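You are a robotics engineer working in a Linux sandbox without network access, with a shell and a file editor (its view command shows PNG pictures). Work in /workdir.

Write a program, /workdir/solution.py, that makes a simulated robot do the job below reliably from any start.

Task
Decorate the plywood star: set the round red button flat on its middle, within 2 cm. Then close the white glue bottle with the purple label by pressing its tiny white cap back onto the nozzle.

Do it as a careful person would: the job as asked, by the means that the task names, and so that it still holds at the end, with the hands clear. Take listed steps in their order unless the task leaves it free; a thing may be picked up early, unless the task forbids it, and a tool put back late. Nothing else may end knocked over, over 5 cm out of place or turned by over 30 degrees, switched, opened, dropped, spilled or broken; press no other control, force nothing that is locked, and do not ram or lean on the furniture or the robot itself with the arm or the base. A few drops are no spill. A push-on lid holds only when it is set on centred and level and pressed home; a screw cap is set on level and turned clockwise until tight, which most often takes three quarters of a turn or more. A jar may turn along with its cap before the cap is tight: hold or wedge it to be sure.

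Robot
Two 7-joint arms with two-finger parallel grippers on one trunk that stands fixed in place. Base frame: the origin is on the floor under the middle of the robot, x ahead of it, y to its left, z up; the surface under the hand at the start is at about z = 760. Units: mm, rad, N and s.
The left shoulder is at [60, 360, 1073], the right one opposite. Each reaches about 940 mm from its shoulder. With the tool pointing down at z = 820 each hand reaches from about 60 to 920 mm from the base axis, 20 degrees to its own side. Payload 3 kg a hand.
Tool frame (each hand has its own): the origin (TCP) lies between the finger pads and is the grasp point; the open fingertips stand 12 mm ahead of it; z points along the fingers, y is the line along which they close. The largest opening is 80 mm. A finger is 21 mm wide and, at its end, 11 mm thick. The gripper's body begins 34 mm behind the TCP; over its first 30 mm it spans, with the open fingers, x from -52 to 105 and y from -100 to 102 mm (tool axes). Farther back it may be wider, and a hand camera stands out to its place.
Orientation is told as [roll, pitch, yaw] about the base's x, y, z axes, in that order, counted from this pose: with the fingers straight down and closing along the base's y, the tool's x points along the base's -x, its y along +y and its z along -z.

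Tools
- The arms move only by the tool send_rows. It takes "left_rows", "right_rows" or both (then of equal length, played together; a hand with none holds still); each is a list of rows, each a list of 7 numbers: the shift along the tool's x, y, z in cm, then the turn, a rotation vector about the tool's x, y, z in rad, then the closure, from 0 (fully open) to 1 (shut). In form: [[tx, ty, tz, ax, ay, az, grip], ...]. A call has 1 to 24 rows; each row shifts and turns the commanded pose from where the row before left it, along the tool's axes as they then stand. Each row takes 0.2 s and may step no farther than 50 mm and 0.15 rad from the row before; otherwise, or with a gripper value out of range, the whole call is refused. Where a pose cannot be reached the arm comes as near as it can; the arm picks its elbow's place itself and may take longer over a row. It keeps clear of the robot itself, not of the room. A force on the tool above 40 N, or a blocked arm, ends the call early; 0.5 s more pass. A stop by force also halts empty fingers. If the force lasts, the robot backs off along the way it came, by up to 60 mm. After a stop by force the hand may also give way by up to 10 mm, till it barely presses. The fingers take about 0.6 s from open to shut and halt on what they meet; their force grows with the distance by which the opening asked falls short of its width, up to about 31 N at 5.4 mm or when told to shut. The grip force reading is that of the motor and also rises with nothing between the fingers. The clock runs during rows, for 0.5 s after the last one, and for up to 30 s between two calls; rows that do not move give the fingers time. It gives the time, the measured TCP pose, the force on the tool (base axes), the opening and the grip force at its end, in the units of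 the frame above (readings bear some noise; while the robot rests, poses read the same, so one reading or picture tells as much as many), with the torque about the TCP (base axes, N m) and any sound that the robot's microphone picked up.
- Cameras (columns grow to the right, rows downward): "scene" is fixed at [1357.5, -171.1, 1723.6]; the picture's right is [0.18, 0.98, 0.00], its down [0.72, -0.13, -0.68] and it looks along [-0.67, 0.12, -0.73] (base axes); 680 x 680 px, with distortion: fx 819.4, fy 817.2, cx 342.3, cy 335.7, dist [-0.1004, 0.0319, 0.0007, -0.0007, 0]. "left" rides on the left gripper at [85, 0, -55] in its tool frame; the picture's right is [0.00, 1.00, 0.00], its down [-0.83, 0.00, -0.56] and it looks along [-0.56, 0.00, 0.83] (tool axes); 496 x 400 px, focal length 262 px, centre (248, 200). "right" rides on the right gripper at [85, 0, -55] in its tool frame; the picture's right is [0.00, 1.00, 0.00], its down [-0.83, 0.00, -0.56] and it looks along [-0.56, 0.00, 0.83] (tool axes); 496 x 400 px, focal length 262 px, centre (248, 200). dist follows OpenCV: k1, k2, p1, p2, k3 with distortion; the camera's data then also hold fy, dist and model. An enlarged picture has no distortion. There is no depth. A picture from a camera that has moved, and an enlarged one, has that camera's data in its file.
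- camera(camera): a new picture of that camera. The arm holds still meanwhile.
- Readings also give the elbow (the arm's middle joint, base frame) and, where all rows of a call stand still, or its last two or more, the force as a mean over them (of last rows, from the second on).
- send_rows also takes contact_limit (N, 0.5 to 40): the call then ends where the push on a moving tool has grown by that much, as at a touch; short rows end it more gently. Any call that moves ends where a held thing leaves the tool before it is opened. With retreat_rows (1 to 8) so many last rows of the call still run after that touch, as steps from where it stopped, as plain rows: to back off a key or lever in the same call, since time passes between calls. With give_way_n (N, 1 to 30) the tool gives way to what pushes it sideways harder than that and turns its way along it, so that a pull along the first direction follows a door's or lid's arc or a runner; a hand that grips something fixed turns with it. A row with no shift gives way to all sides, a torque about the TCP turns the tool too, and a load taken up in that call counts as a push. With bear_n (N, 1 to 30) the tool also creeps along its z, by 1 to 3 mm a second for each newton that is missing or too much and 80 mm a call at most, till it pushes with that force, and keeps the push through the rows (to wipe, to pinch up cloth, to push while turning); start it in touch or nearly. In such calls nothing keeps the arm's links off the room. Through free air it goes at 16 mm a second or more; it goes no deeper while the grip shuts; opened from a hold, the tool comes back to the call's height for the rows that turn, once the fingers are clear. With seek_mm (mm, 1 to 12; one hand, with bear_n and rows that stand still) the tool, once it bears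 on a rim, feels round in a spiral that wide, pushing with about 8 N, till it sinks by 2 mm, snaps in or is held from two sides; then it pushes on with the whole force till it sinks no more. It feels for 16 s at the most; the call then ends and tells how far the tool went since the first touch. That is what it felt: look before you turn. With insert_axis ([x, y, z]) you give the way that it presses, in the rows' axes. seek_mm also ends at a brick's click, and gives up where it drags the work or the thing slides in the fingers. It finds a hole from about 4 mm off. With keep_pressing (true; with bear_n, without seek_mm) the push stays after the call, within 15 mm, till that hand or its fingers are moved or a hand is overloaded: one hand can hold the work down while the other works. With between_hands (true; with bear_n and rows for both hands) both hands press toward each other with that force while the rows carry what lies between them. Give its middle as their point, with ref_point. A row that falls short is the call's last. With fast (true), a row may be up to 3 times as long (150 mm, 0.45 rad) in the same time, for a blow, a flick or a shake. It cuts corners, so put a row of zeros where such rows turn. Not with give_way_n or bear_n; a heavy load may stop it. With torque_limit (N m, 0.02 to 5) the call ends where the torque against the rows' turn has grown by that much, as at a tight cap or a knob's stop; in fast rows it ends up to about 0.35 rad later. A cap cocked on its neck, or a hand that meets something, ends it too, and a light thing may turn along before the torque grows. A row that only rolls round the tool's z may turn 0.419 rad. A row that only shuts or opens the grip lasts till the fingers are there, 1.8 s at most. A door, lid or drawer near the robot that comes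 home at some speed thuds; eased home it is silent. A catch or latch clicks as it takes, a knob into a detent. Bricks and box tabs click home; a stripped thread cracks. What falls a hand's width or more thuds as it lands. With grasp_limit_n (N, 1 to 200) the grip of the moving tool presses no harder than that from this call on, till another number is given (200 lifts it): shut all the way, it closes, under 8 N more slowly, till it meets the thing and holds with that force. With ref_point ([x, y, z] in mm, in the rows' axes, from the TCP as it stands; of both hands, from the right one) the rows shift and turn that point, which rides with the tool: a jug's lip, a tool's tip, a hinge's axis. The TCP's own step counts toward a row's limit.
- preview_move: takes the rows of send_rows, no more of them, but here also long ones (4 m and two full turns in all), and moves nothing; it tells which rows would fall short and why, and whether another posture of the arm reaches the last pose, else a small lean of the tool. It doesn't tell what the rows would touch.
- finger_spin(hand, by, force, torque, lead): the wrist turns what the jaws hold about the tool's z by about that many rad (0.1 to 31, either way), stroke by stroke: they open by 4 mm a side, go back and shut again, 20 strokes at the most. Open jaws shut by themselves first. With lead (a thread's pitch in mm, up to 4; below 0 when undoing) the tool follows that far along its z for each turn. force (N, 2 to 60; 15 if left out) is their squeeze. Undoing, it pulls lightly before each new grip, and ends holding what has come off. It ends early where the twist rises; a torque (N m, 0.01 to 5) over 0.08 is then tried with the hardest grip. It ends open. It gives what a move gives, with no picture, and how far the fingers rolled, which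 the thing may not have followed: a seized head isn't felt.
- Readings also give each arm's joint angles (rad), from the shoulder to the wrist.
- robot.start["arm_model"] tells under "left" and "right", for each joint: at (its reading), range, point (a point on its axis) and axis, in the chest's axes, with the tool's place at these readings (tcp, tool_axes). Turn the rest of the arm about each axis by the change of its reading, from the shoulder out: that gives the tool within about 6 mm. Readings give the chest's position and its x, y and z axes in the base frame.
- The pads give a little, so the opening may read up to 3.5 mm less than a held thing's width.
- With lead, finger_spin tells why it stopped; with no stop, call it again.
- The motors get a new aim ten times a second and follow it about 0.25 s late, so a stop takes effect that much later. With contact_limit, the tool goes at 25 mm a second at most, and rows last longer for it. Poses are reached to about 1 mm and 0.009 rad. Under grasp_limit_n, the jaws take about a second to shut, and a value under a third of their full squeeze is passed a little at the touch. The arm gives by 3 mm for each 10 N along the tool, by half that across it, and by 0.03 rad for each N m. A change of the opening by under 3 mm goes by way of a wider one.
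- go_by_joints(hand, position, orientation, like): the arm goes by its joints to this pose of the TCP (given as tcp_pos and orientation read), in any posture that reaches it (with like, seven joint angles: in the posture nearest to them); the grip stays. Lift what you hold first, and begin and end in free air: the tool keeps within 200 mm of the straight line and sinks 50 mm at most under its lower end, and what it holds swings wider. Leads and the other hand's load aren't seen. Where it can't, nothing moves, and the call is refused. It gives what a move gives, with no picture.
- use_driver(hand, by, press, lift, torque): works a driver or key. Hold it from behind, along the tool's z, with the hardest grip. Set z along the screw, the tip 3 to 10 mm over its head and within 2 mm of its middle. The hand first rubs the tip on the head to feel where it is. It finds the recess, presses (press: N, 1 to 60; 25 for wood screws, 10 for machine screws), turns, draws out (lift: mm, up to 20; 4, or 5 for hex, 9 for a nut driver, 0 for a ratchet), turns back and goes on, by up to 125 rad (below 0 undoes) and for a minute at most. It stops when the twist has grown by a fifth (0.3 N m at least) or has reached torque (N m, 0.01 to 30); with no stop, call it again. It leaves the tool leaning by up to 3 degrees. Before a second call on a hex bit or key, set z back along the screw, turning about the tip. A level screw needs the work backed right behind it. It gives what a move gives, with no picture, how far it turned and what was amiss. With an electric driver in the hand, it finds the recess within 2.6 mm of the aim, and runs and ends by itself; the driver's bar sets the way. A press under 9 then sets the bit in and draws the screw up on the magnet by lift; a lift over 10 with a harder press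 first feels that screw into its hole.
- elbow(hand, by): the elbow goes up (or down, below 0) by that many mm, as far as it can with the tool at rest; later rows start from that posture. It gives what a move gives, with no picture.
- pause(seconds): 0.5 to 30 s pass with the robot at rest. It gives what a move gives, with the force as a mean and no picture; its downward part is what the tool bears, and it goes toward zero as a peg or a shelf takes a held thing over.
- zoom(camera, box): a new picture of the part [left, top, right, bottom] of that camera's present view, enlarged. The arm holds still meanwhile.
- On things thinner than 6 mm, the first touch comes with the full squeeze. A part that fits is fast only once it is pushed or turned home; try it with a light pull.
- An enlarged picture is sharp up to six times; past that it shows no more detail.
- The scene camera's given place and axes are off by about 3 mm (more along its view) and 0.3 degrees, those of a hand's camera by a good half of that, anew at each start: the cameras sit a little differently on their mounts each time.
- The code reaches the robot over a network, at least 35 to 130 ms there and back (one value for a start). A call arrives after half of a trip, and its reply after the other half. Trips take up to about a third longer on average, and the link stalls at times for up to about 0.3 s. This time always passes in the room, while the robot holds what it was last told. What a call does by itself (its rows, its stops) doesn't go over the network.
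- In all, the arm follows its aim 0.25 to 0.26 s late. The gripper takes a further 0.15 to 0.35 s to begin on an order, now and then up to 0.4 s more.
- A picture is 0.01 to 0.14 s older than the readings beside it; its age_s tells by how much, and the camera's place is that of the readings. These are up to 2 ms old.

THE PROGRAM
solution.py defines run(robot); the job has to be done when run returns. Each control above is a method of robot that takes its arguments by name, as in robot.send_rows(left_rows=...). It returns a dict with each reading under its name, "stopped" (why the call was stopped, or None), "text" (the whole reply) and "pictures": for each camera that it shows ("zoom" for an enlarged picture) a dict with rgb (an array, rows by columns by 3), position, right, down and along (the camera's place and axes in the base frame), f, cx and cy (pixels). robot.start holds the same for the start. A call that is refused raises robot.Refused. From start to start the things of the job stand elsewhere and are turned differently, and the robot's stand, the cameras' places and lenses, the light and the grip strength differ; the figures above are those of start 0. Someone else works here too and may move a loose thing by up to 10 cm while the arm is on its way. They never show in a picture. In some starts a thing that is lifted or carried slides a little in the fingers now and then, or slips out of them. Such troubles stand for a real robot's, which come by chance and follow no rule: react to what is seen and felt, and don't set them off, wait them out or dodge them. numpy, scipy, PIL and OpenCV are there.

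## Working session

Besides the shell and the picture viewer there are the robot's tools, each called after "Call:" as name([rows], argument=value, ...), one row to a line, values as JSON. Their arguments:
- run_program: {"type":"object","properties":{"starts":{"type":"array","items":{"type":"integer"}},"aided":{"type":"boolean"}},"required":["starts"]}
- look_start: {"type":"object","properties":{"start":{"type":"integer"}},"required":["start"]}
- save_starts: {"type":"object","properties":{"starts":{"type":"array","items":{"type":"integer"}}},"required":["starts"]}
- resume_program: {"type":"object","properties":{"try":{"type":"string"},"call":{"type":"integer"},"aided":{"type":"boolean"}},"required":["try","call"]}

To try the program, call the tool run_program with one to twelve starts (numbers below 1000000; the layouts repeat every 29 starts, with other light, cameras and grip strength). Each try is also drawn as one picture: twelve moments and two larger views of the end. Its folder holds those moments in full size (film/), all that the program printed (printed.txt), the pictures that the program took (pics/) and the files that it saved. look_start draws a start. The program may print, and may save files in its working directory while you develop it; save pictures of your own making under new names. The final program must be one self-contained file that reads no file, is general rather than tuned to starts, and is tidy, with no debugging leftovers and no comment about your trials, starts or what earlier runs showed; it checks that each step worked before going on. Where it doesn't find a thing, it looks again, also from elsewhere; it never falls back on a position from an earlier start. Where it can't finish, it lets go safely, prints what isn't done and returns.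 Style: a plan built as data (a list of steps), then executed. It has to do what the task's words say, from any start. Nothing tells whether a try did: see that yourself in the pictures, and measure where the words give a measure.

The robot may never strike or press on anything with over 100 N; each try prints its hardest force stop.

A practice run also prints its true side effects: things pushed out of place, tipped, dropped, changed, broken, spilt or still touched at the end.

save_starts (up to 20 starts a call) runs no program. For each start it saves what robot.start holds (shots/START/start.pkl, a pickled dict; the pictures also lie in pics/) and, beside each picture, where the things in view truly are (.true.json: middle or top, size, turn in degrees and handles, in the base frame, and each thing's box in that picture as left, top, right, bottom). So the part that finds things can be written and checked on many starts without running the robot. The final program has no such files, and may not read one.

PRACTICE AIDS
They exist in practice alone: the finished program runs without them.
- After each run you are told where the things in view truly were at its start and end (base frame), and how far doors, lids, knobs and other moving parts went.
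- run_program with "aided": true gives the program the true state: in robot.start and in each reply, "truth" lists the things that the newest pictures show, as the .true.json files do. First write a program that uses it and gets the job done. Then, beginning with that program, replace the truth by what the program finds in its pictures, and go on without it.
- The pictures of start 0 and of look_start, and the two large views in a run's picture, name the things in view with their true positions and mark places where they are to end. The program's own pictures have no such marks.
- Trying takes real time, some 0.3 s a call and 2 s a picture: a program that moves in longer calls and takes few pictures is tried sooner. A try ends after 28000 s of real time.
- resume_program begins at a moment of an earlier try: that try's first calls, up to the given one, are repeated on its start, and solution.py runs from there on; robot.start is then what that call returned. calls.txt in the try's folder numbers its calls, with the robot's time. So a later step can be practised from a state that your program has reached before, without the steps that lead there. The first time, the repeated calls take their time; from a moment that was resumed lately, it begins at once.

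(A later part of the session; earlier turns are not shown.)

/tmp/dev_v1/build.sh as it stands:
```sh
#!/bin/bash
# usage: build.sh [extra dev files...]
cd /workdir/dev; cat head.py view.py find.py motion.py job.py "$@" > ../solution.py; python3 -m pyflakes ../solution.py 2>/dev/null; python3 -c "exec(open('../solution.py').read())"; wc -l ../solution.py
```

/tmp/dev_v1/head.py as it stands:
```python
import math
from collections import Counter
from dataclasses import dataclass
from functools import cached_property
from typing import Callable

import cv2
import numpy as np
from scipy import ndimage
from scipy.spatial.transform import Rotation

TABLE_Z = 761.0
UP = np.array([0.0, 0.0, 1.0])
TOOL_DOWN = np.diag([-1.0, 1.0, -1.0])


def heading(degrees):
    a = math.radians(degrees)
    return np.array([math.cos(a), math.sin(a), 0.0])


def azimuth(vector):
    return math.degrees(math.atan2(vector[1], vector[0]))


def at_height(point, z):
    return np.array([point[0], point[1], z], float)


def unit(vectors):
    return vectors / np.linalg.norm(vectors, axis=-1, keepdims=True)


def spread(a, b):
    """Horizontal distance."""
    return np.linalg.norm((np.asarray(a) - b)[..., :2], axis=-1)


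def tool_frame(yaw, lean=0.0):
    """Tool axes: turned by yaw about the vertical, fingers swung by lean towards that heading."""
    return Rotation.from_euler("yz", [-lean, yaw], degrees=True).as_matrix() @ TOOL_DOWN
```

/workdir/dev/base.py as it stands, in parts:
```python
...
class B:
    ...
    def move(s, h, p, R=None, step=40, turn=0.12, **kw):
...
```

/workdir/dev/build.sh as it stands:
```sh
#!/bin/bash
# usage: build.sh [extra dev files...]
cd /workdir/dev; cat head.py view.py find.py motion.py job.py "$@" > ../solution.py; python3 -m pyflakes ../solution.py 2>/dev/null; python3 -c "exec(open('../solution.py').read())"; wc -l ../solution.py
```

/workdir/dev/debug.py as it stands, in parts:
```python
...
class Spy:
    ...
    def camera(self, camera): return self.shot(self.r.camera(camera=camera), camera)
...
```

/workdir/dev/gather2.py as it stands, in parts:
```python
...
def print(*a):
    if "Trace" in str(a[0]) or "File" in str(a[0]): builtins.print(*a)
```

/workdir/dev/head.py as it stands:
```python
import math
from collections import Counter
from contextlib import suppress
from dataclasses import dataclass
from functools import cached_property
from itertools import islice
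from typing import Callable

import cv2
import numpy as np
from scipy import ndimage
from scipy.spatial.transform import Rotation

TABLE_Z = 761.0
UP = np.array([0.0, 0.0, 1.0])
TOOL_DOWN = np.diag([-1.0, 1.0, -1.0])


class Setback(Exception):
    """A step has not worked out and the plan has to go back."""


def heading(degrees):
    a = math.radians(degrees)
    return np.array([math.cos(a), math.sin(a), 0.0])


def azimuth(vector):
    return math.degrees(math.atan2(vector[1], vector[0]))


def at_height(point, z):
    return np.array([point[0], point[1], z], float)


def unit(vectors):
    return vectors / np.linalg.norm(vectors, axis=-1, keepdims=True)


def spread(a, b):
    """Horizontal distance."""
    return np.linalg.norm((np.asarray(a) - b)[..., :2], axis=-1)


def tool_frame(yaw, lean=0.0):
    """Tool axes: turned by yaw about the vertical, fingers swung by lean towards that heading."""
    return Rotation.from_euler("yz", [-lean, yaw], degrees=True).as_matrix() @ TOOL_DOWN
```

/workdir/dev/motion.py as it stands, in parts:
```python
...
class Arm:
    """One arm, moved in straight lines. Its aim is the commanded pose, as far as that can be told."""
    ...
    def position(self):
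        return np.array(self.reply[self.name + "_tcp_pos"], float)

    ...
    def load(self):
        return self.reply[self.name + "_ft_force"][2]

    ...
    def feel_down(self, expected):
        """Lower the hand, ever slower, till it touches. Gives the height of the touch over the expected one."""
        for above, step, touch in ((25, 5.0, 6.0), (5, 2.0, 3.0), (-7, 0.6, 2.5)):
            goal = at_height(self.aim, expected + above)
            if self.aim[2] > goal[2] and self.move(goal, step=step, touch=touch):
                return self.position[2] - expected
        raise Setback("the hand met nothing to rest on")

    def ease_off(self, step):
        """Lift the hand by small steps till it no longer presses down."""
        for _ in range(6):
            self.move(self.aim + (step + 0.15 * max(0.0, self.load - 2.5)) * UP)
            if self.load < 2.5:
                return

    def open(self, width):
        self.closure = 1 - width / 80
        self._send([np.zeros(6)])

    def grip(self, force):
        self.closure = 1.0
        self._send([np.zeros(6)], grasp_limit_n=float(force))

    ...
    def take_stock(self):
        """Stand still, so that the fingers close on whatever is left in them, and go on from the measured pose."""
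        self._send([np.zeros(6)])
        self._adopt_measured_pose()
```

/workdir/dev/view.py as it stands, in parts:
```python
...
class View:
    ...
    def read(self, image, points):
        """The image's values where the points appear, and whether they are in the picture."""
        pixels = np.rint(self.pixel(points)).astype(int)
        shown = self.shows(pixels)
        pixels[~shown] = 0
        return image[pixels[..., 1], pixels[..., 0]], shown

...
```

```bash
cd /workdir && cat > solution.py <<'E'
def run(robot):
    r = robot.start
    print(r["stopped"], r["clock"], r["right_grip_width"], r["right_ft_force"], r["right_tcp_pos"], r["right_orientation"], r["right_grip_force"])
E
grep -h "grip " runs/0*/notes.txt | awk '{print $2}' | awk '$1>23.5 || ($1>12 && $1<17)' | head -20; grep -l "force on the tool \(passed\|above\|over\|rose\)" runs/*/notes.txt | head; grep -h "stop " runs/*/notes.txt | grep -v "changed by as" | cut -c1-110 | sed 's/row [0-9]*//' | sort | uniq -c | sort -rn | head -20
```

```text
t=16.1
t=34.5
t=53.2
t=71.7
t=89.3
t=110.0
t=128.6
t=16.8
t=34.9
t=52.1
t=71.1
t=88.2
t=108.4
t=127.0
28.80
      1       stop the arm fell short [824.6 168.4 930. ] [821.8 169.1 930.2] [0.3, -0.1, -0.5] 79.90
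      1       stop the arm fell short [824.6 168.4 930. ] [821.5 161.1 928.8] [0.4, 0.4, -0.9] 23.20
      1       stop the arm fell short [824.6 168.4 930. ] [820.9 168.2 929.9] [0.0, 0.9, -0.9] 79.90
      1       stop the arm fell short [824.6 168.4 930. ] [820.7 161.5 928.8] [-0.2, 0.6, 0.4] 23.20
      1       stop the arm fell short [824.6 168.4 930. ] [820.  168.8 930. ] [0.0, 0.2, 1.1] 79.90
      1       stop the arm fell short [824.6 168.4 930. ] [819.9 161.9 929.2] [0.0, 0.3, 0.3] 23.20
      1       stop the arm fell short [824.  168.7 930. ] [821.7 163.  931.2] [-0.4, 0.2, -0.2] 22.70
      1       stop the arm fell short [824.  168.7 930. ] [820.2 163.3 931. ] [0.0, 0.0, 0.2] 22.70
      1       stop the arm fell short [824.  168.7 930. ] [816.9 164.2 930. ] [-0.2, 0.0, 1.1] 22.70
      1       stop the arm fell short [823.7 168.7 930. ] [821.9 169.6 929.4] [-0.8, 0.2, -0.4] 79.90
      1       stop the arm fell short [823.7 168.7 930. ] [821.4 164.4 929.5] [-0.8, -0.6, 0.1] 23.00
      1       stop the arm fell short [823.7 168.7 930. ] [820.6 164.2 929.1] [-0.2, -0.3, -0.5] 22.80
      1       stop the arm fell short [823.7 168.7 930. ] [820.3 168.9 930. ] [-0.2, 0.5, -0.6] 79.90
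      1       stop the arm fell short [823.7 168.7 930. ] [819.1 169.7 929. ] [-0.5, -1.0, 0.1] 79.90
      1       stop the arm fell short [823.7 168.7 930. ] [818.8 165.7 928.8] [-0.3, -0.4, -0.5] 22.80
      1       stop the arm fell short [776.9  70.1 930. ] [775.1  91.9 927.8] [0.8, -0.5, 0.6] 80.00
      1       stop the arm fell short [776.9  70.1 930. ] [774.6  91.  928.8] [-0.2, -0.3, 0.2] 80.00
      1       stop the arm fell short [776.9  70.1 930. ] [774.6  90.7 928.8] [0.2, -0.1, -0.1] 80.00
      1       stop the arm fell short [776.9  45.1 930. ] [775.3  92.6 927.9] [0.4, -0.5, 0.2] 80.00
      1       stop the arm fell short [776.9  45.1 930. ] [775.1  91.9 927.9] [0.3, 0.5, 0.3] 80.00
```

Call:
resume_program(try="028_start107", call=36)

```text
start 107: the program ran to its end; ended at 54 s after 0 calls; force stops 1, the hardest at 40 N; side effects: none; picture: runs/030_start107/film.png
truly, at the start (base frame, mm): button middle [477.0, -288.0, 762.0], turned -172.0 degrees; plywood star middle [683.0, -85.0, 763.0], turned 63.0 degrees; glue bottle middle [719.0, 79.0, 823.0], turned 60.0 degrees; cutting mat middle [550.0, 200.0, 761.0], turned -90.0 degrees; elf right lower leg middle [561.0, 204.0, 763.0], turned to 0.0 degrees (shut 0.0, open 45.0); elf left lower leg middle [530.0, 299.0, 763.0], turned to -0.0 degrees (shut 0.0, open -45.0); stud pot middle [522.0, -184.0, 769.0], turned -90.0 degrees; stud pot lid middle [572.0, -239.0, 764.0], turned -90.0 degrees; elf right thigh middle [616.0, 229.0, 763.0], turned to 0.0 degrees (shut 0.0, open 40.0); elf left thigh middle [595.0, 301.0, 763.0], turned to -0.0 degrees (shut 0.0, open -40.0); gift tag middle [570.0, -335.0, 761.0], turned -84.0 degrees; white card middle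 [559.0, 56.0, 762.0]; pick-up tool middle [562.0, 41.0, 768.0], turned -20.0 degrees; embossing folder middle [584.0, -480.0, 822.0], turned to -0.0 degrees (shut 0.0, open 100.0); press bed middle [595.0, -480.0, 816.0], slid to 0.0 (shut 0.0, open 172.0); tweezers leaf middle [558.0, -73.0, 767.0], turned to -0.0 degrees (shut 0.0, open 5.0)
truly, at the end (base frame, mm): button middle [477.0, -288.0, 762.0], turned -172.0 degrees; plywood star middle [683.0, -85.0, 763.0], turned 63.0 degrees; glue bottle middle [719.0, 79.0, 823.0], turned 60.0 degrees; gift tag middle [570.0, -335.0, 761.0], turned -84.0 degrees; stud pot lid middle [572.0, -239.0, 764.0], turned -90.0 degrees; stud pot middle [522.0, -184.0, 769.0], turned -90.0 degrees; gift tag middle [675.0, -335.0, 761.0], turned -94.0 degrees; tweezers leaf middle [558.0, -73.0, 767.0], turned to -0.0 degrees (shut 0.0, open 5.0); embossing folder middle [584.0, -480.0, 822.0], turned to -0.0 degrees (shut 0.0, open 100.0); press bed middle [595.0, -480.0, 816.0], slid to 0.0 (shut 0.0, open 172.0); tweezers middle [558.0, -64.0, 767.0], turned -35.0 degrees; pencil middle [295.0, -480.0, 764.0], turned -82.0 degrees; postal scale tare button middle [751.0, -305.0, 779.0], slid to -0.0 (shut 0.0, open 2.0); pick-up tool cap middle [544.0, -10.0, 768.0], turned -20.0 degrees; embossing press middle [680.0, -480.0, 818.0], turned -90.0 degrees; ball stylus middle [426.0, 508.0, 767.0], turned -128.0 degrees
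truly, parts that move: elf right lower leg turns from 0 (shut) to 45 (open) degrees: 0 at the start, 0 to 0 on the way, 0 at the end; elf left lower leg turns from 0 (shut) to -45 (open) degrees: -0 at the start, -0 to -0 on the way, -0 at the end; elf right thigh turns from 0 (shut) to 40 (open) degrees: 0 at the start, 0 to 0 on the way, 0 at the end; elf left thigh turns from 0 (shut) to -40 (open) degrees: -0 at the start, -0 to -0 on the way, -0 at the end; embossing folder turns from 0 (shut) to 100 (open) degrees: -0 at the start, -0 to -0 on the way, -0 at the end; press bed slides from 0 (shut) to 172 (open) mm: 0 at the start, 0 to 0 on the way, 0 at the end; tweezers leaf turns from 0 (shut) to 5 (open) degrees: -0 at the start, -0 to -0 on the way, -0 at the end; postal scale tare button slides from 0 (shut) to 2 (open) mm: -0 at the start, -0 to -0 on the way, -0 at the end
stopped in row 1 (right hand): the force on the tool passed its limit at 40 N (the readings are from after the stop); the commanded pose is now the measured one 54.4 29.9 [0.5, -0.6, -0.2] [475.2, -284.7, 772.2] [0.0, 0.002, -1.222] 0.0
```

```bash
cd /workdir && python3 - <<'E'
import glob,re
for f in sorted(glob.glob('runs/02[5-8]*/notes.txt')):
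    L=open(f).read().split('\n'); step=''
    out=[]
    for i,l in enumerate(L):
        if not l.startswith(' '): step=l[:18]
        if 'feel_down' in l and 'ease_off' in L[i+1] and step.startswith('pick up'):
            e,yaw,lean=map(float,l.split()[1:4])
            z=float(re.findall(r'[-\d.]+',L[i+1])[2]); fz=re.findall(r'[-\d.]+',L[i+1])[5]
            if lean==0: out.append(f"{step[12:]}: touch {773+e:.1f} after {z:.1f} d {z-773-e:+.1f} fz {fz} w {L[i+2].split()[-1]}")
    print(f[5:17],' | '.join(out))
E
```

```text
025_start16/ button: touch 771.9 after 772.0 d +0.1 fz -0.6 w 21.00 | cap [c: touch 774.2 after 775.3 d +1.1 fz 0.5 w 8.50
025_start19/ button: touch 771.9 after 773.2 d +1.3 fz 0.1 w 21.00 | cap [c: touch 774.0 after 775.0 d +1.0 fz -1.1 w 8.20 | cap [c: touch 775.0 after 775.1 d +0.1 fz -0.2 w 8.50 | cap [c: touch 774.7 after 776.2 d +1.5 fz -0.7 w 8.40
025_start21/ button: touch 772.0 after 772.0 d +0.0 fz 0.0 w 20.60 | cap [c: touch 774.0 after 774.0 d +0.0 fz 0.8 w 8.30 | cap [c: touch 775.1 after 776.1 d +1.0 fz 0.6 w 8.30
025_start23/ button: touch 772.2 after 772.2 d +0.0 fz 0.7 w 20.90 | cap [c: touch 773.9 after 773.9 d -0.0 fz 0.0 w 8.60
026_start30/ cap [c: touch 773.8 after 774.2 d +0.4 fz -0.6 w 8.40 | cap [c: touch 775.0 after 775.0 d +0.0 fz 0.4 w 8.40 | cap [c: touch 774.9 after 775.9 d +1.0 fz -0.2 w 8.60 | cap [c: touch 775.1 after 775.8 d +0.7 fz 0.1 w 8.40
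026_start31/ cap [c: touch 774.2 after 775.1 d +0.9 fz 0.6 w 8.50 | cap [c: touch 774.0 after 774.0 d +0.0 fz -1.1 w 8.30 | cap [c: touch 774.1 after 774.2 d +0.1 fz -0.9 w 8.50 | cap [c: touch 774.0 after 775.1 d +1.1 fz 0.6 w 8.40
026_start32/ cap [c: touch 774.1 after 775.2 d +1.1 fz 0.4 w 8.40 | cap [c: touch 775.6 after 776.7 d +1.1 fz -0.5 w 10.30
026_start34/ cap [c: touch 773.9 after 775.3 d +1.4 fz 0.0 w 8.40 | cap [c: touch 776.1 after 776.4 d +0.3 fz 0.4 w 8.70 | cap [c: touch 776.3 after 776.4 d +0.1 fz 0.4 w 8.40 | cap [c: touch 776.2 after 777.3 d +1.1 fz -0.1 w 8.70 | cap [c: touch 773.9 after 774.9 d +1.0 fz 0.1 w 8.00
027_start32/ cap [c: touch 774.2 after 775.1 d +0.9 fz -0.3 w 8.30 | cap [c: touch 775.6 after 776.5 d +0.9 fz 0.1 w 8.30 | cap [c: touch 775.0 after 775.0 d +0.0 fz 0.4 w 8.20 | cap [c: touch 777.1 after 777.1 d +0.0 fz 0.3 w 8.20
027_start34/ cap [c: touch 774.2 after 775.0 d +0.8 fz -0.6 w 8.50 | cap [c: touch 776.4 after 777.4 d +1.0 fz 0.0 w 8.60 | cap [c: touch 775.7 after 775.7 d +0.0 fz -0.2 w 8.80 | cap [c: touch 776.3 after 777.3 d +1.0 fz 1.3 w 8.20
027_start35/ cap [c: touch 774.2 after 774.2 d +0.0 fz -0.7 w 8.80 | cap [c: touch 775.0 after 775.2 d +0.2 fz 0.1 w 8.40 | cap [c: touch 774.0 after 774.9 d +0.9 fz 0.6 w 8.30 | cap [c: touch 774.9 after 776.0 d +1.1 fz 0.2 w 8.30 | cap [c: touch 774.0 after 774.0 d +0.0 fz -0.3 w 8.10
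027_start36/ cap [c: touch 773.8 after 775.2 d +1.4 fz 0.3 w 8.10 | cap [c: touch 776.4 after 777.1 d +0.7 fz 1.3 w 8.30 | cap [c: touch 774.8 after 774.8 d -0.0 fz 0.0 w 8.70 | cap [c: touch 777.3 after 778.3 d +1.0 fz 0.3 w 8.30
028_start101 button: touch 772.2 after 772.0 d -0.2 fz -0.1 w 20.70 | cap [c: touch 773.8 after 775.1 d +1.3 fz 0.3 w 8.60
028_start102 button: touch 772.2 after 772.2 d +0.0 fz 0.9 w 20.70 | cap [c: touch 774.3 after 775.3 d +1.0 fz -0.7 w 8.30
028_start103 button: touch 772.0 after 773.3 d +1.3 fz -0.2 w 20.80 | cap [c: touch 774.2 after 774.2 d +0.0 fz 0.6 w 8.10
028_start104 button: touch 772.2 after 771.8 d -0.4 fz -0.4 w 0.00 | button: touch 772.1 after 773.2 d +1.1 fz 0.0 w 20.60 | cap [c: touch 774.1 after 775.0 d +0.9 fz 0.1 w 8.30
028_start105 button: touch 772.0 after 772.2 d +0.2 fz -0.8 w 20.50 | cap [c: touch 774.0 after 774.9 d +0.9 fz 0.0 w 8.80
028_start106 button: touch 772.0 after 772.2 d +0.2 fz 0.5 w 20.90 | cap [c: touch 774.0 after 774.0 d +0.0 fz 0.4 w 8.50
028_start107 button: touch 772.2 after 772.2 d +0.0 fz 0.0 w 28.80 | button: touch 772.0 after 772.0 d +0.0 fz 0.2 w 20.60 | cap [c: touch 774.2 after 775.2 d +1.0 fz 0.2 w 8.30
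028_start108 button: touch 772.0 after 772.0 d +0.0 fz 0.3 w 20.90 | button: touch 777.1 after 777.1 d +0.0 fz -0.2 w 20.90 | cap [c: touch 774.1 after 774.1 d +0.0 fz -1.0 w 8.20 | cap [c: touch 774.8 after 774.8 d -0.0 fz 0.8 w 8.60
```

```bash
cd /workdir && python3 - <<'E'
import glob,re
rows=[]
for f in sorted(glob.glob('runs/*/notes.txt')):
    L=open(f).read().split('\n'); step=''
    for i,l in enumerate(L):
        if not l.startswith(' '): step=l[:18]
        if 'feel_down' in l and i+2<len(L) and 'ease_off' in L[i+1] and step.startswith('pick up the button'):
            try: e,yaw,lean=map(float,l.split()[1:4])
            except: continue
            z=float(re.findall(r'[-\d.]+',L[i+1])[2])
            nxt=[x for x in L[i+3:i+9] if 'SETBACK' in x or x.startswith('find the')]
            if lean==0: rows.append((round(z-773-e,1),f[5:17],L[i+2].split()[-1],nxt[0][:60] if nxt and 'SETBACK' in nxt[0] else ''))
rows.sort()
print(len(rows))
for r in rows:
    if r[0]>0.5 or r[3]: print(r)
E
python3 - <<'E'
import json
d=json.load(open('/workdir/shots/0/pics/000_scene.true.json')) if __import__('os').path.exists('/workdir/shots/0/pics/000_scene.true.json') else None
import glob
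print(glob.glob('/workdir/shots/0/*')[:10])
if d:
    for t in (d if isinstance(d,list) else d.get('things',[])):
        if t['name'] in('button','glue cap'): print(t)
E
```

```text
40
(-0.4, '028_start104', '0.00', '  SETBACK the fingers missed the button')
(0.0, '015_start15/', '0.10', '  SETBACK the fingers missed the button')
(-0.0, '015_start16/', '21.20', '  SETBACK stopped in row 1 (right hand): the held thing left')
(0.0, '015_start17/', '0.00', '  SETBACK the fingers missed the button')
(-0.0, '019_start16/', '0.00', '  SETBACK the fingers missed the button')
(0.0, '019_start16/', '20.80', '  SETBACK stopped in row 8 (right hand): the held thing left')
(0.0, '019_start21/', '20.70', '  SETBACK stopped in row 6 (right hand): the held thing left')
(0.0, '019_start4/n', '20.80', '  SETBACK stopped in row 1 (right hand): the held thing left')
(0.0, '019_start4/n', '20.90', '  SETBACK stopped in row 2 (right hand): the held thing left')
(0.0, '024_start24/', '21.00', '  SETBACK stopped in row 6 (right hand): the held thing left')
(0.0, '024_start4/n', '0.10', '  SETBACK the fingers missed the button')
(0.0, '028_start107', '28.80', '  SETBACK the fingers missed the button')
(0.0, '028_start108', '20.90', '  SETBACK stopped in row 7 (right hand): the held thing left')
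(0.1, '024_start21/', '20.90', '  SETBACK stopped in row 16 (right hand): the held thing lef')
(1.0, '019_start16/', '20.70', '')
(1.1, '028_start104', '20.60', '')
(1.3, '025_start19/', '21.00', '')
(1.3, '028_start103', '20.80', '')
['/workdir/shots/0/start.pkl', '/workdir/shots/0/pics']
{'name': 'button', 'centre': [665.0, -157.0, 762.0], 'size': [22.0, 21.0, 4.0], 'yaw': 100.0, 'tilt': 0, 'foot_top_z': [760.0, 764.0], 'box': [255, 437, 270, 450]}
{'name': 'glue cap', 'centre': [742.0, 136.0, 766.0], 'size': [9.0, 9.0, 11.0], 'yaw': -70.0, 'tilt': 90, 'foot_top_z': [762.0, 771.0], 'box': [471, 450, 480, 460]}
```

```bash
cd /workdir && cat > dev/scrape.py <<'E'


def run(robot):
    arm = Arm(robot, "right", -1)
    rng = np.random.default_rng(1)
    arm.closure = 1 - 36 / 80
    arm.move(arm.aim + 20 * UP)
    for lifted in (False, True):
        stops, gaps = [], []
        for k in range(40):
            p = np.array([rng.uniform(400, 440), rng.uniform(-330, -240), 779.0])
            arm.move(p, rng.uniform(-80, 60), 0)
            try: arm.feel_down(773)
            except Setback as e: print(e); continue
            z = arm.position[2]
            arm.ease_off(0.3)
            while lifted and arm.position[2] < z + 0.3: arm.move(arm.aim + 0.5 * UP)
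            gaps.append(round(arm.position[2] - z, 1))
            arm.grip(12)
            if arm.reply["stopped"]: stops.append((arm.reply["stopped"][55:95], arm.width)); arm.take_stock()
            arm.open(36)
            if arm.reply["stopped"]: stops.append(("open", arm.reply["stopped"][55:95])); arm.take_stock()
            arm.move(at_height(arm.aim, 780))
        print(lifted, stops, sorted(gaps)[::4])
    arm.move(arm.aim + 100 * UP)
E
dev/build.sh scrape.py
```

```text
1530 ../solution.py
```

Call:
resume_program(try="028_start107", call=35)

```text
start 107: the program crashed; ended at 53 s after 0 calls; force stops 0; side effects: none; picture: runs/031_start107/film.png
truly, at the start (base frame, mm): button middle [477.0, -288.0, 762.0], turned -172.0 degrees; plywood star middle [683.0, -85.0, 763.0], turned 63.0 degrees; glue bottle middle [719.0, 79.0, 823.0], turned 60.0 degrees; cutting mat middle [550.0, 200.0, 761.0], turned -90.0 degrees; elf right lower leg middle [561.0, 204.0, 763.0], turned to 0.0 degrees (shut 0.0, open 45.0); elf left lower leg middle [530.0, 299.0, 763.0], turned to -0.0 degrees (shut 0.0, open -45.0); stud pot middle [522.0, -184.0, 769.0], turned -90.0 degrees; stud pot lid middle [572.0, -239.0, 764.0], turned -90.0 degrees; elf right thigh middle [616.0, 229.0, 763.0], turned to 0.0 degrees (shut 0.0, open 40.0); elf left thigh middle [595.0, 301.0, 763.0], turned to -0.0 degrees (shut 0.0, open -40.0); gift tag middle [570.0, -335.0, 761.0], turned -84.0 degrees; white card middle [559.0, 56.0, 762.0]; pick-up tool middle [562.0, 41.0, 768.0], turned -20.0 degrees; embossing folder middle [584.0, -480.0, 822.0], turned to -0.0 degrees (shut 0.0, open 100.0); press bed middle [595.0, -480.0, 816.0], slid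 to 0.0 (shut 0.0, open 172.0); tweezers leaf middle [558.0, -73.0, 767.0], turned to -0.0 degrees (shut 0.0, open 5.0)
truly, at the end (base frame, mm): button middle [477.0, -288.0, 762.0], turned -172.0 degrees; plywood star middle [683.0, -85.0, 763.0], turned 63.0 degrees; glue bottle middle [719.0, 79.0, 823.0], turned 60.0 degrees; gift tag middle [570.0, -335.0, 761.0], turned -84.0 degrees; stud pot lid middle [572.0, -239.0, 764.0], turned -90.0 degrees; stud pot middle [522.0, -184.0, 769.0], turned -90.0 degrees; gift tag middle [675.0, -335.0, 761.0], turned -94.0 degrees; tweezers leaf middle [558.0, -73.0, 767.0], turned to -0.0 degrees (shut 0.0, open 5.0); embossing folder middle [584.0, -480.0, 822.0], turned to -0.0 degrees (shut 0.0, open 100.0); press bed middle [595.0, -480.0, 816.0], slid to 0.0 (shut 0.0, open 172.0); tweezers middle [558.0, -64.0, 767.0], turned -35.0 degrees; pencil middle [295.0, -480.0, 764.0], turned -82.0 degrees; postal scale tare button middle [751.0, -305.0, 779.0], slid to -0.0 (shut 0.0, open 2.0); pick-up tool cap middle [544.0, -10.0, 768.0], turned -20.0 degrees; embossing press middle [680.0, -480.0, 818.0], turned -90.0 degrees; ball stylus middle [426.0, 508.0, 767.0], turned -128.0 degrees
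truly, parts that move: elf right lower leg turns from 0 (shut) to 45 (open) degrees: 0 at the start, 0 to 0 on the way, 0 at the end; elf left lower leg turns from 0 (shut) to -45 (open) degrees: -0 at the start, -0 to -0 on the way, -0 at the end; elf right thigh turns from 0 (shut) to 40 (open) degrees: 0 at the start, 0 to 0 on the way, 0 at the end; elf left thigh turns from 0 (shut) to -40 (open) degrees: -0 at the start, -0 to -0 on the way, -0 at the end; embossing folder turns from 0 (shut) to 100 (open) degrees: -0 at the start, -0 to -0 on the way, -0 at the end; press bed slides from 0 (shut) to 172 (open) mm: 0 at the start, 0 to 0 on the way, 0 at the end; tweezers leaf turns from 0 (shut) to 5 (open) degrees: -0 at the start, -0 to -0 on the way, -0 at the end; postal scale tare button slides from 0 (shut) to 2 (open) mm: -0 at the start, -0 to -0 on the way, -0 at the end
Traceback (most recent call last):
  File "solution.py", line 1509, in run
    arm = Arm(robot, "right", -1)
  File "solution.py", line 584, in __init__
    self.camera = Camera(robot, name, self)
                  ~~~~~~^^^^^^^^^^^^^^^^^^^
  File "solution.py", line 557, in __init__
    picture = robot.start["pictures"][name]
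              ~~~~~~~~~~~~~~~~~~~~~~~^^^^^^
KeyError: 'right'
```

```bash
cd /workdir && sed -i 's/^    arm = Arm(robot, "right", -1)/    robot.start["pictures"] = robot.camera(camera="right")["pictures"]\n    arm = Arm(robot, "right", -1)/' dev/scrape.py && dev/build.sh scrape.py
```

```text
1531 ../solution.py
```

Call:
resume_program(try="028_start107", call=35)

```text
start 107: the program ran to its end; ended at 939 s after 576 calls; force stops 8, the hardest at 40 N; side effects: none; picture: runs/032_start107/film.png
truly, at the start (base frame, mm): button middle [477.0, -288.0, 762.0], turned -172.0 degrees; plywood star middle [683.0, -85.0, 763.0], turned 63.0 degrees; glue bottle middle [719.0, 79.0, 823.0], turned 60.0 degrees; cutting mat middle [550.0, 200.0, 761.0], turned -90.0 degrees; elf right lower leg middle [561.0, 204.0, 763.0], turned to 0.0 degrees (shut 0.0, open 45.0); elf left lower leg middle [530.0, 299.0, 763.0], turned to -0.0 degrees (shut 0.0, open -45.0); stud pot middle [522.0, -184.0, 769.0], turned -90.0 degrees; stud pot lid middle [572.0, -239.0, 764.0], turned -90.0 degrees; elf right thigh middle [616.0, 229.0, 763.0], turned to 0.0 degrees (shut 0.0, open 40.0); elf left thigh middle [595.0, 301.0, 763.0], turned to -0.0 degrees (shut 0.0, open -40.0); gift tag middle [570.0, -335.0, 761.0], turned -84.0 degrees; white card middle [559.0, 56.0, 762.0]; pick-up tool middle [562.0, 41.0, 768.0], turned -20.0 degrees; embossing folder middle [584.0, -480.0, 822.0], turned to -0.0 degrees (shut 0.0, open 100.0); press bed middle [595.0, -480.0, 816.0], slid to 0.0 (shut 0.0, open 172.0); tweezers leaf middle [558.0, -73.0, 767.0], turned to -0.0 degrees (shut 0.0, open 5.0)
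truly, at the end (base frame, mm): button middle [477.0, -288.0, 762.0], turned -172.0 degrees; plywood star middle [683.0, -85.0, 763.0], turned 63.0 degrees; glue bottle middle [719.0, 79.0, 823.0], turned 60.0 degrees; stud pot middle [522.0, -184.0, 769.0], turned -90.0 degrees; stud pot lid middle [572.0, -239.0, 764.0], turned -90.0 degrees; gift tag middle [570.0, -335.0, 761.0], turned -84.0 degrees; tweezers leaf middle [558.0, -73.0, 767.0], turned to -0.0 degrees (shut 0.0, open 5.0); tweezers middle [558.0, -64.0, 767.0], turned -35.0 degrees; pick-up tool cap middle [544.0, -10.0, 768.0], turned -20.0 degrees; gift tag middle [675.0, -335.0, 761.0], turned -94.0 degrees; embossing folder middle [584.0, -480.0, 822.0], turned to -0.0 degrees (shut 0.0, open 100.0); press bed middle [595.0, -480.0, 816.0], slid to 0.0 (shut 0.0, open 172.0); pencil middle [295.0, -480.0, 764.0], turned -82.0 degrees; ball stylus middle [426.0, 508.0, 767.0], turned -128.0 degrees; pick-up tool middle [562.0, 41.0, 768.0], turned -20.0 degrees; postal scale tare button middle [751.0, -305.0, 779.0], slid to -0.0 (shut 0.0, open 2.0)
truly, parts that move: elf right lower leg turns from 0 (shut) to 45 (open) degrees: 0 at the start, 0 to 0 on the way, 0 at the end; elf left lower leg turns from 0 (shut) to -45 (open) degrees: -0 at the start, -0 to -0 on the way, -0 at the end; elf right thigh turns from 0 (shut) to 40 (open) degrees: 0 at the start, 0 to 0 on the way, 0 at the end; elf left thigh turns from 0 (shut) to -40 (open) degrees: -0 at the start, -0 to -0 on the way, -0 at the end; embossing folder turns from 0 (shut) to 100 (open) degrees: -0 at the start, -0 to -0 on the way, -0 at the end; press bed slides from 0 (shut) to 172 (open) mm: 0 at the start, 0 to 0 on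 the way, 0 at the end; tweezers leaf turns from 0 (shut) to 5 (open) degrees: -0 at the start, -0 to -0 on the way, -0 at the end; postal scale tare button slides from 0 (shut) to 2 (open) mm: -0 at the start, -0 to -0 on the way, -0 at the end
stopped in row 12 (right hand): the force on the tool passed its limit at 40 N (the readings are from after the stop); the commanded pose is now the measured one
stopped in row 13 (right hand): the force on the tool passed its limit at 40 N (the readings are from after the stop); the commanded pose is now the measured one
stopped in row 13 (right hand): the force on the tool passed its limit at 40 N (the readings are from after the stop); the commanded pose is now the measured one
stopped in row 13 (right hand): the force on the tool passed its limit at 40 N (the readings are from after the stop); the commanded pose is now the measured one
stopped in row 12 (right hand): the force on the tool passed its limit at 40 N (the readings are from after the stop); the commanded pose is now the measured one
stopped in row 12 (right hand): the force on the tool passed its limit at 40 N (the readings are from after the stop); the commanded pose is now the measured one
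False [] [np.float64(-0.1), np.float64(0.0), np.float64(0.0), np.float64(0.0), np.float64(0.0), np.float64(0.0), np.float64(0.0), np.float64(0.0), np.float64(0.1)]
stopped in row 11 (right hand): the force on the tool passed its limit at 40 N (the readings are from after the stop); the commanded pose is now the measured one
stopped in row 13 (right hand): the force on the tool passed its limit at 40 N (the readings are from after the stop); the commanded pose is now the measured one
True [] [np.float64(0.8), np.float64(0.9), np.float64(0.9), np.float64(1.0), np.float64(1.0), np.float64(1.1), np.float64(1.1), np.float64(1.2), np.float64(1.3), np.float64(1.4)]
```

```bash
cd /workdir && cat > dev/scrape.py <<'E'


def run(robot):
    robot.start["pictures"] = robot.camera(camera="right")["pictures"]
    arm = Arm(robot, "right", -1)
    rng = np.random.default_rng(1)
    arm.closure = 1 - 36 / 80
    arm.move(arm.aim + 20 * UP)
    for region, step in (((400, 440, -330, -240), 0.6), ((400, 440, -330, -240), 0.3), ((640, 680, -250, -190), 0.6)):
        arm.move(at_height(arm.aim, 860)); arm.move(np.array([region[0], region[2], 860.0])); arm.move(at_height(arm.aim, 790), step=10)
        out = []
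        for k in range(36):
            p = np.array([rng.uniform(*region[:2]), rng.uniform(*region[2:]), 777.0])
            arm.move(p, rng.uniform(-80, 60), 0)
            try:
                arm.move(at_height(arm.aim, 770), step=step, touch=2.5)
            except Setback as e:
                r = arm.reply
                out.append((k, arm.position.round(1).tolist(), round(arm.yaw), r["right_ft_force"], r["right_orientation"][:2]))
                if len(out) == 1: print(r["stopped"], r["text"][-300:])
            arm.move(at_height(arm.aim, 779))
        print(region, step, len(out)); [print("  ", o) for o in out]
    arm.move(arm.aim + 100 * UP)
E
dev/build.sh scrape.py
```

```text
1528 ../solution.py
```

Call:
resume_program(try="028_start107", call=35)

```text
start 107: the program ran to its end; ended at 710 s after 336 calls; force stops 6, the hardest at 40 N; side effects: none; picture: runs/033_start107/film.png
truly, at the start (base frame, mm): button middle [477.0, -288.0, 762.0], turned -172.0 degrees; plywood star middle [683.0, -85.0, 763.0], turned 63.0 degrees; glue bottle middle [719.0, 79.0, 823.0], turned 60.0 degrees; cutting mat middle [550.0, 200.0, 761.0], turned -90.0 degrees; elf right lower leg middle [561.0, 204.0, 763.0], turned to 0.0 degrees (shut 0.0, open 45.0); elf left lower leg middle [530.0, 299.0, 763.0], turned to -0.0 degrees (shut 0.0, open -45.0); stud pot middle [522.0, -184.0, 769.0], turned -90.0 degrees; stud pot lid middle [572.0, -239.0, 764.0], turned -90.0 degrees; elf right thigh middle [616.0, 229.0, 763.0], turned to 0.0 degrees (shut 0.0, open 40.0); elf left thigh middle [595.0, 301.0, 763.0], turned to -0.0 degrees (shut 0.0, open -40.0); gift tag middle [570.0, -335.0, 761.0], turned -84.0 degrees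; white card middle [559.0, 56.0, 762.0]; pick-up tool middle [562.0, 41.0, 768.0], turned -20.0 degrees; embossing folder middle [584.0, -480.0, 822.0], turned to -0.0 degrees (shut 0.0, open 100.0); press bed middle [595.0, -480.0, 816.0], slid to 0.0 (shut 0.0, open 172.0); tweezers leaf middle [558.0, -73.0, 767.0], turned to -0.0 degrees (shut 0.0, open 5.0)
truly, at the end (base frame, mm): button middle [477.0, -288.0, 762.0], turned -171.0 degrees; plywood star middle [683.0, -85.0, 763.0], turned 63.0 degrees; glue bottle middle [719.0, 79.0, 823.0], turned 60.0 degrees; stud pot lid middle [572.0, -239.0, 764.0], turned -90.0 degrees; stud pot middle [522.0, -184.0, 769.0], turned -90.0 degrees; postal scale tare button middle [751.0, -305.0, 779.0], slid to -0.0 (shut 0.0, open 2.0); gift tag middle [675.0, -335.0, 761.0], turned -94.0 degrees; gift tag middle [570.0, -335.0, 761.0], turned -84.0 degrees; postal scale middle [837.0, -250.0, 769.0], turned -90.0 degrees; pick-up tool middle [562.0, 41.0, 768.0], turned -20.0 degrees; white card middle [559.0, 56.0, 762.0]; pen pot middle [895.0, -60.0, 809.0], turned -90.0 degrees; press bed middle [595.0, -480.0, 816.0], slid to 0.0 (shut 0.0, open 172.0); ball stylus middle [426.0, 508.0, 767.0], turned -128.0 degrees; embossing folder middle [584.0, -480.0, 822.0], turned to -0.0 degrees (shut 0.0, open 100.0); embossing press middle [680.0, -480.0, 818.0], turned -90.0 degrees
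truly, parts that move: elf right lower leg turns from 0 (shut) to 45 (open) degrees: 0 at the start, 0 to 0 on the way, 0 at the end; elf left lower leg turns from 0 (shut) to -45 (open) degrees: -0 at the start, -0 to -0 on the way, -0 at the end; elf right thigh turns from 0 (shut) to 40 (open) degrees: 0 at the start, 0 to 0 on the way, 0 at the end; elf left thigh turns from 0 (shut) to -40 (open) degrees: -0 at the start, -0 to -0 on the way, -0 at the end; embossing folder turns from 0 (shut) to 100 (open) degrees: -0 at the start, -0 to -0 on the way, -0 at the end; press bed slides from 0 (shut) to 172 (open) mm: 0 at the start, 0 to 0 on the way, 0 at the end; tweezers leaf turns from 0 (shut) to 5 (open) degrees: -0 at the start, -0 to -0 on the way, -0 at the end; postal scale tare button slides from 0 (shut) to 2 (open) mm: -0 at the start, -0 to -0 on the way, -0 at the end
stopped in row 10 (right hand): the force on the tool passed its limit at 40 N (the readings are from after the stop); the commanded pose is now the measured one ion: [0.1, 0.0, 1073.1]
chest axes: [[1.0, 0.0, -0.0001], [0.0, 1.0, 0.0001], [0.0001, -0.0001, 1.0]]
stops so far: 1, the hardest at 40 N
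stopped in row 10 (right hand): the force on the tool passed its limit at 40 N (the readings are from after the stop); the commanded pose is now the measured one
(400, 440, -330, -240) 0.6 2
   (7, [411.3, -286.0, 772.2], 57, [0.5, 0.2, 0.0], [0.0, 0.0])
   (27, [409.7, -261.3, 772.0], -50, [-0.8, 0.5, -0.3], [0.002, -0.002])
stopped in row 18 (right hand): the force on the tool passed its limit at 40 N (the readings are from after the stop); the commanded pose is now the measured one t position: [0.1, 0.1, 1073.1]
chest axes: [[1.0, 0.0, -0.0001], [0.0, 1.0, 0.0], [0.0001, 0.0, 1.0]]
stops so far: 3, the hardest at 40 N
stopped in row 18 (right hand): the force on the tool passed its limit at 40 N (the readings are from after the stop); the commanded pose is now the measured one
(400, 440, -330, -240) 0.3 4
   (1, [403.7, -307.4, 772.2], 27, [0.9, -1.0, 0.1], [0.0, 0.0])
   (2, [427.5, -317.8, 771.9], -27, [1.4, 0.0, -0.4], [0.0, 0.0])
   (27, [424.6, -257.5, 772.3], 8, [-0.2, 0.1, 0.5], [-0.001, -0.002])
   (34, [402.9, -243.0, 772.3], -4, [0.9, 0.4, 0.1], [0.0, -0.002])
(640, 680, -250, -190) 0.6 0
```

```bash
cd /workdir && cat > dev/ends.py <<'E'
import sys,glob,pickle,cv2,numpy as np,re
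ims=[]
for d in sorted(glob.glob('/workdir/runs/%s*'%sys.argv[1])):
    L=pickle.load(open(d+'/log.pkl','rb'))
    c=[e for e in L if e['tag']=='cap_height']
    b=[e for e in L if e['tag']=='check_button']
    tiles=[cv2.resize(x[-1]['pic']['rgb'],(200,200),interpolation=cv2.INTER_AREA) if x else np.zeros((200,200,3),np.uint8) for x in (c,b)]
    t=np.vstack(tiles).copy(); cv2.putText(t,d.split('start')[1],(3,14),0,0.5,(255,255,0),1); ims.append(t)
    n=open(d+'/notes.txt').read()
    print(d[-8:], 'snaps',n.count('heard snap'),'thuds',n.count('thud'), re.findall(r'cap_height (\S+)',n), 'setbacks',n.count('SETBACK'))
while len(ims)%6: ims.append(np.zeros_like(ims[0]))
cv2.imwrite('/tmp/s.png',np.vstack([np.hstack(ims[i:i+6]) for i in range(0,len(ims),6)])[...,::-1])
E
python3 dev/ends.py 028
```

```text
start101 snaps 1 thuds 0 ['-0.50'] setbacks 0
start102 snaps 1 thuds 0 ['-1.25'] setbacks 1
start103 snaps 1 thuds 0 ['-2.00'] setbacks 0
start104 snaps 1 thuds 0 ['-1.25'] setbacks 1
start105 snaps 1 thuds 0 ['1.00', '-0.25'] setbacks 0
start106 snaps 1 thuds 0 ['0.50', '-0.75'] setbacks 0
start107 snaps 1 thuds 0 ['-1.00'] setbacks 1
start108 snaps 1 thuds 2 ['-0.25'] setbacks 2
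```

View /tmp/s.png

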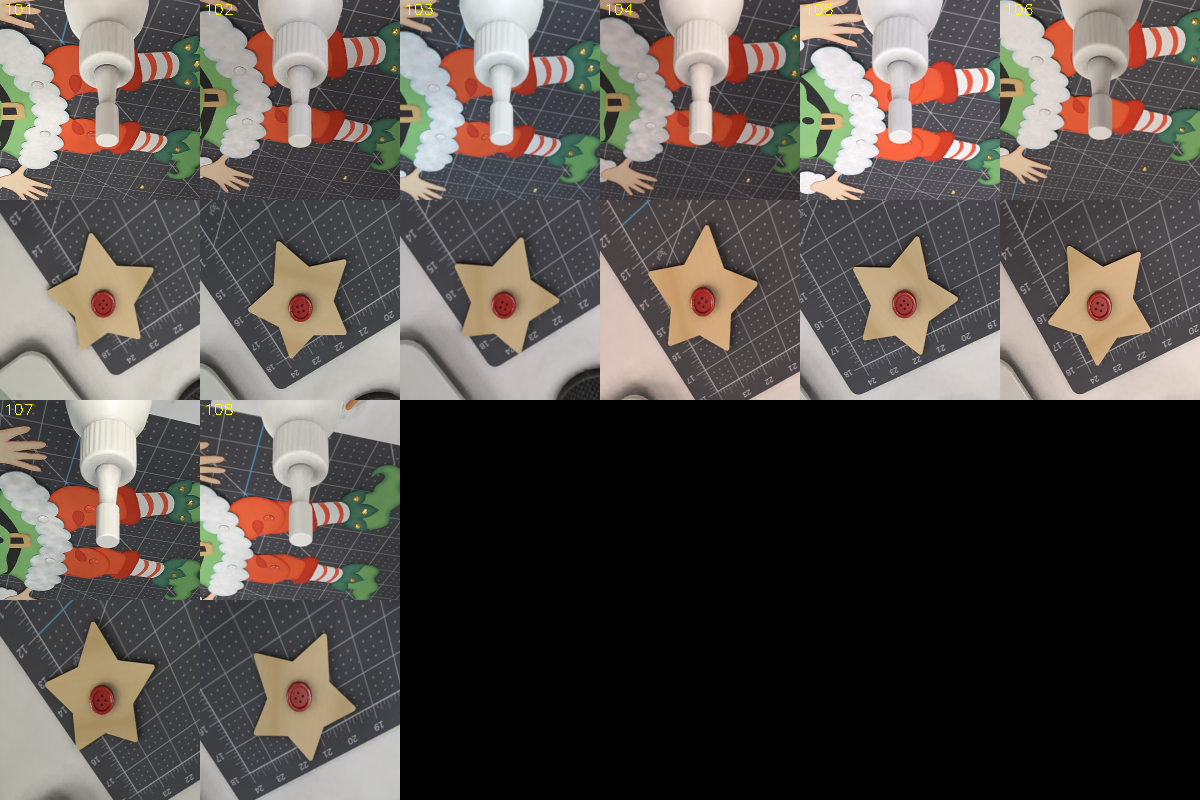

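```bash
cd /workdir && for s in 105 106; do sed -n '/^press the cap/,/^put the bottle/p' runs/028_start$s/notes.txt | sed -e 's/true \[nan nan nan\]//g; s/  */ /g; s/(left hand): the force on the tool changed by as muc//' | cut -c1-150; done; sed -n '/^put the bottle/,$p' runs/028_start108/notes.txt | sed -e 's/true \[nan nan nan\]//g; s/  */ /g' | cut -c1-150
```

```text
press the cap on [call 98, t=175.4]
 measure_cap rel [ 0.2 1.5 146.9] tilt -3.77 score 0.62 intool [ 1.4 -0.3 7. ]
 measure_cap rel [ -1.1 3.4 146.2] tilt -0.02 score 0.61 intool [ 0.8 -1.5 7.4]
 measure_cap rel [ -0.5 -0.2 145.2] tilt -0.03 score 0.57 intool [ 0.9 -1.5 7.2]
 stop stopped in row 23  [698.1 111.9 872.6] [698.3 111.7 878. ] [0.0, 0.1, 0.7] 8.80
 drift [ 1.4 -0.2 4.6]
 drift [ 1.1 -0.8 5.9]
 drift [ 1.8 -1.1 8. ]
 drift [ 1.6 -0.4 4.9]
 ease_off [698.3 111.4 874.3] [0.5, 1.4, 1.2]
 push_down False [698.3 111.4 874.3] 879.13
make sure that the cap is home [call 128, t=218.7]
 cap_height 1.00 [nan nan nan]
 see_bottle [702. 102.9 762. ] 
 grip 0.00
heard snap
 drift [ 1.9 -0.6 6.5]
 drift [ 1.7 -0.7 4.6]
 ease_off [703.7 103.3 898. ] [-0.5, 0.4, 1.9]
 push_down True [703.7 103.3 898. ] 897.30
 drift [-0.6 0.6 -4.3]
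 cap_height -0.25 [nan nan nan]
put the bottle back [call 158, t=264.2]
press the cap on [call 105, t=184.3]
 measure_cap rel [ 0.7 1.9 144.3] tilt -0.21 score 0.69 intool [-0. -0.4 7. ]
 measure_cap rel [ 0.1 -3.1 145.7] tilt -0.21 score 0.71 intool [ 1.2 -0.3 5.9]
 measure_cap rel [ 0.9 -0.3 145.8] tilt -0.21 score 0.71 intool [ 1.5 -0.4 6.2]
 stop stopped in row 21  [629.7 195.1 872. ] [630.2 195.2 878.3] [-0.6, -0.6, 0.6] 8.50
 stop stopped in row 16  [629.7 195.1 870.2] [630.5 194.9 875.7] [-0.1, 0.5, 3.0] 8.60
 drift [ 0.7 -0.5 6.1]
 drift [0.9 0. 7.2]
 drift [0.4 0. 4. ]
 ease_off [629.8 195.8 873.3] [-0.1, 0.3, -1.0]
 push_down False [629.8 195.8 873.3] 878.52
make sure that the cap is home [call 138, t=233.4]
 cap_height 0.50 [nan nan nan]
 see_bottle [630.9 185.7 762. ] 
 grip 0.20
heard snap
 drift [ 1.2 -1.1 6.5]
 drift [ 1.3 -0.7 4.3]
 ease_off [630.7 185. 898.7] [0.5, -0.6, 0.2]
 push_down True [630.7 185. 898.7] 897.30
 cap_height -0.75 [nan nan nan]
put the bottle back [call 162, t=273.6]
put the bottle back [call 211, t=362.9]
 see_bottle [635.9 67. 762. ] 
 grip 20.70
 feel_down 2.70 62.45 0.00 [-0.1, -0.5, 1.0]
 carry_bottle [607.3 82.1 762. ] 4.00 [607.2 81.7 762. ]
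 see_bottle [612.4 79.6 762. ] 
 see_bottle [610.9 76.5 762. ] 
 grip 20.10
 feel_down 3.30 -17.92 0.00 [-0.3, 0.0, 0.4]
 carry_bottle [631.6 139.2 762. ] 4.00 [631.9 138.6 762. ]
 see_bottle [627.9 132.8 762. ] 
 grip 20.80
 feel_down -1.40 -17.92 0.00 [0.0, -0.9, 1.4]
 carry_bottle [631.6 139.2 762. ] 4.00 [632.1 138.7 762. ]
 see_bottle [632.1 136.5 762. ] 
 see_bottle [627.9 137.4 762. ] 
 grip 20.60
 drift [ 1.1 2. -2.8]
 carry_bottle [718.5 125.7 762. ] 14.00 [716.9 126. 762. ]
 see_bottle [712.7 126.6 762. ] 
look the work over [call 262, t=441.4]
take the hands clear [call 264, t=444.5]
 drift [ 1.7 -0.7 -3. ]
```

```bash
cd /workdir && dev/build.sh debug.py
```

```text
1572 ../solution.py
```

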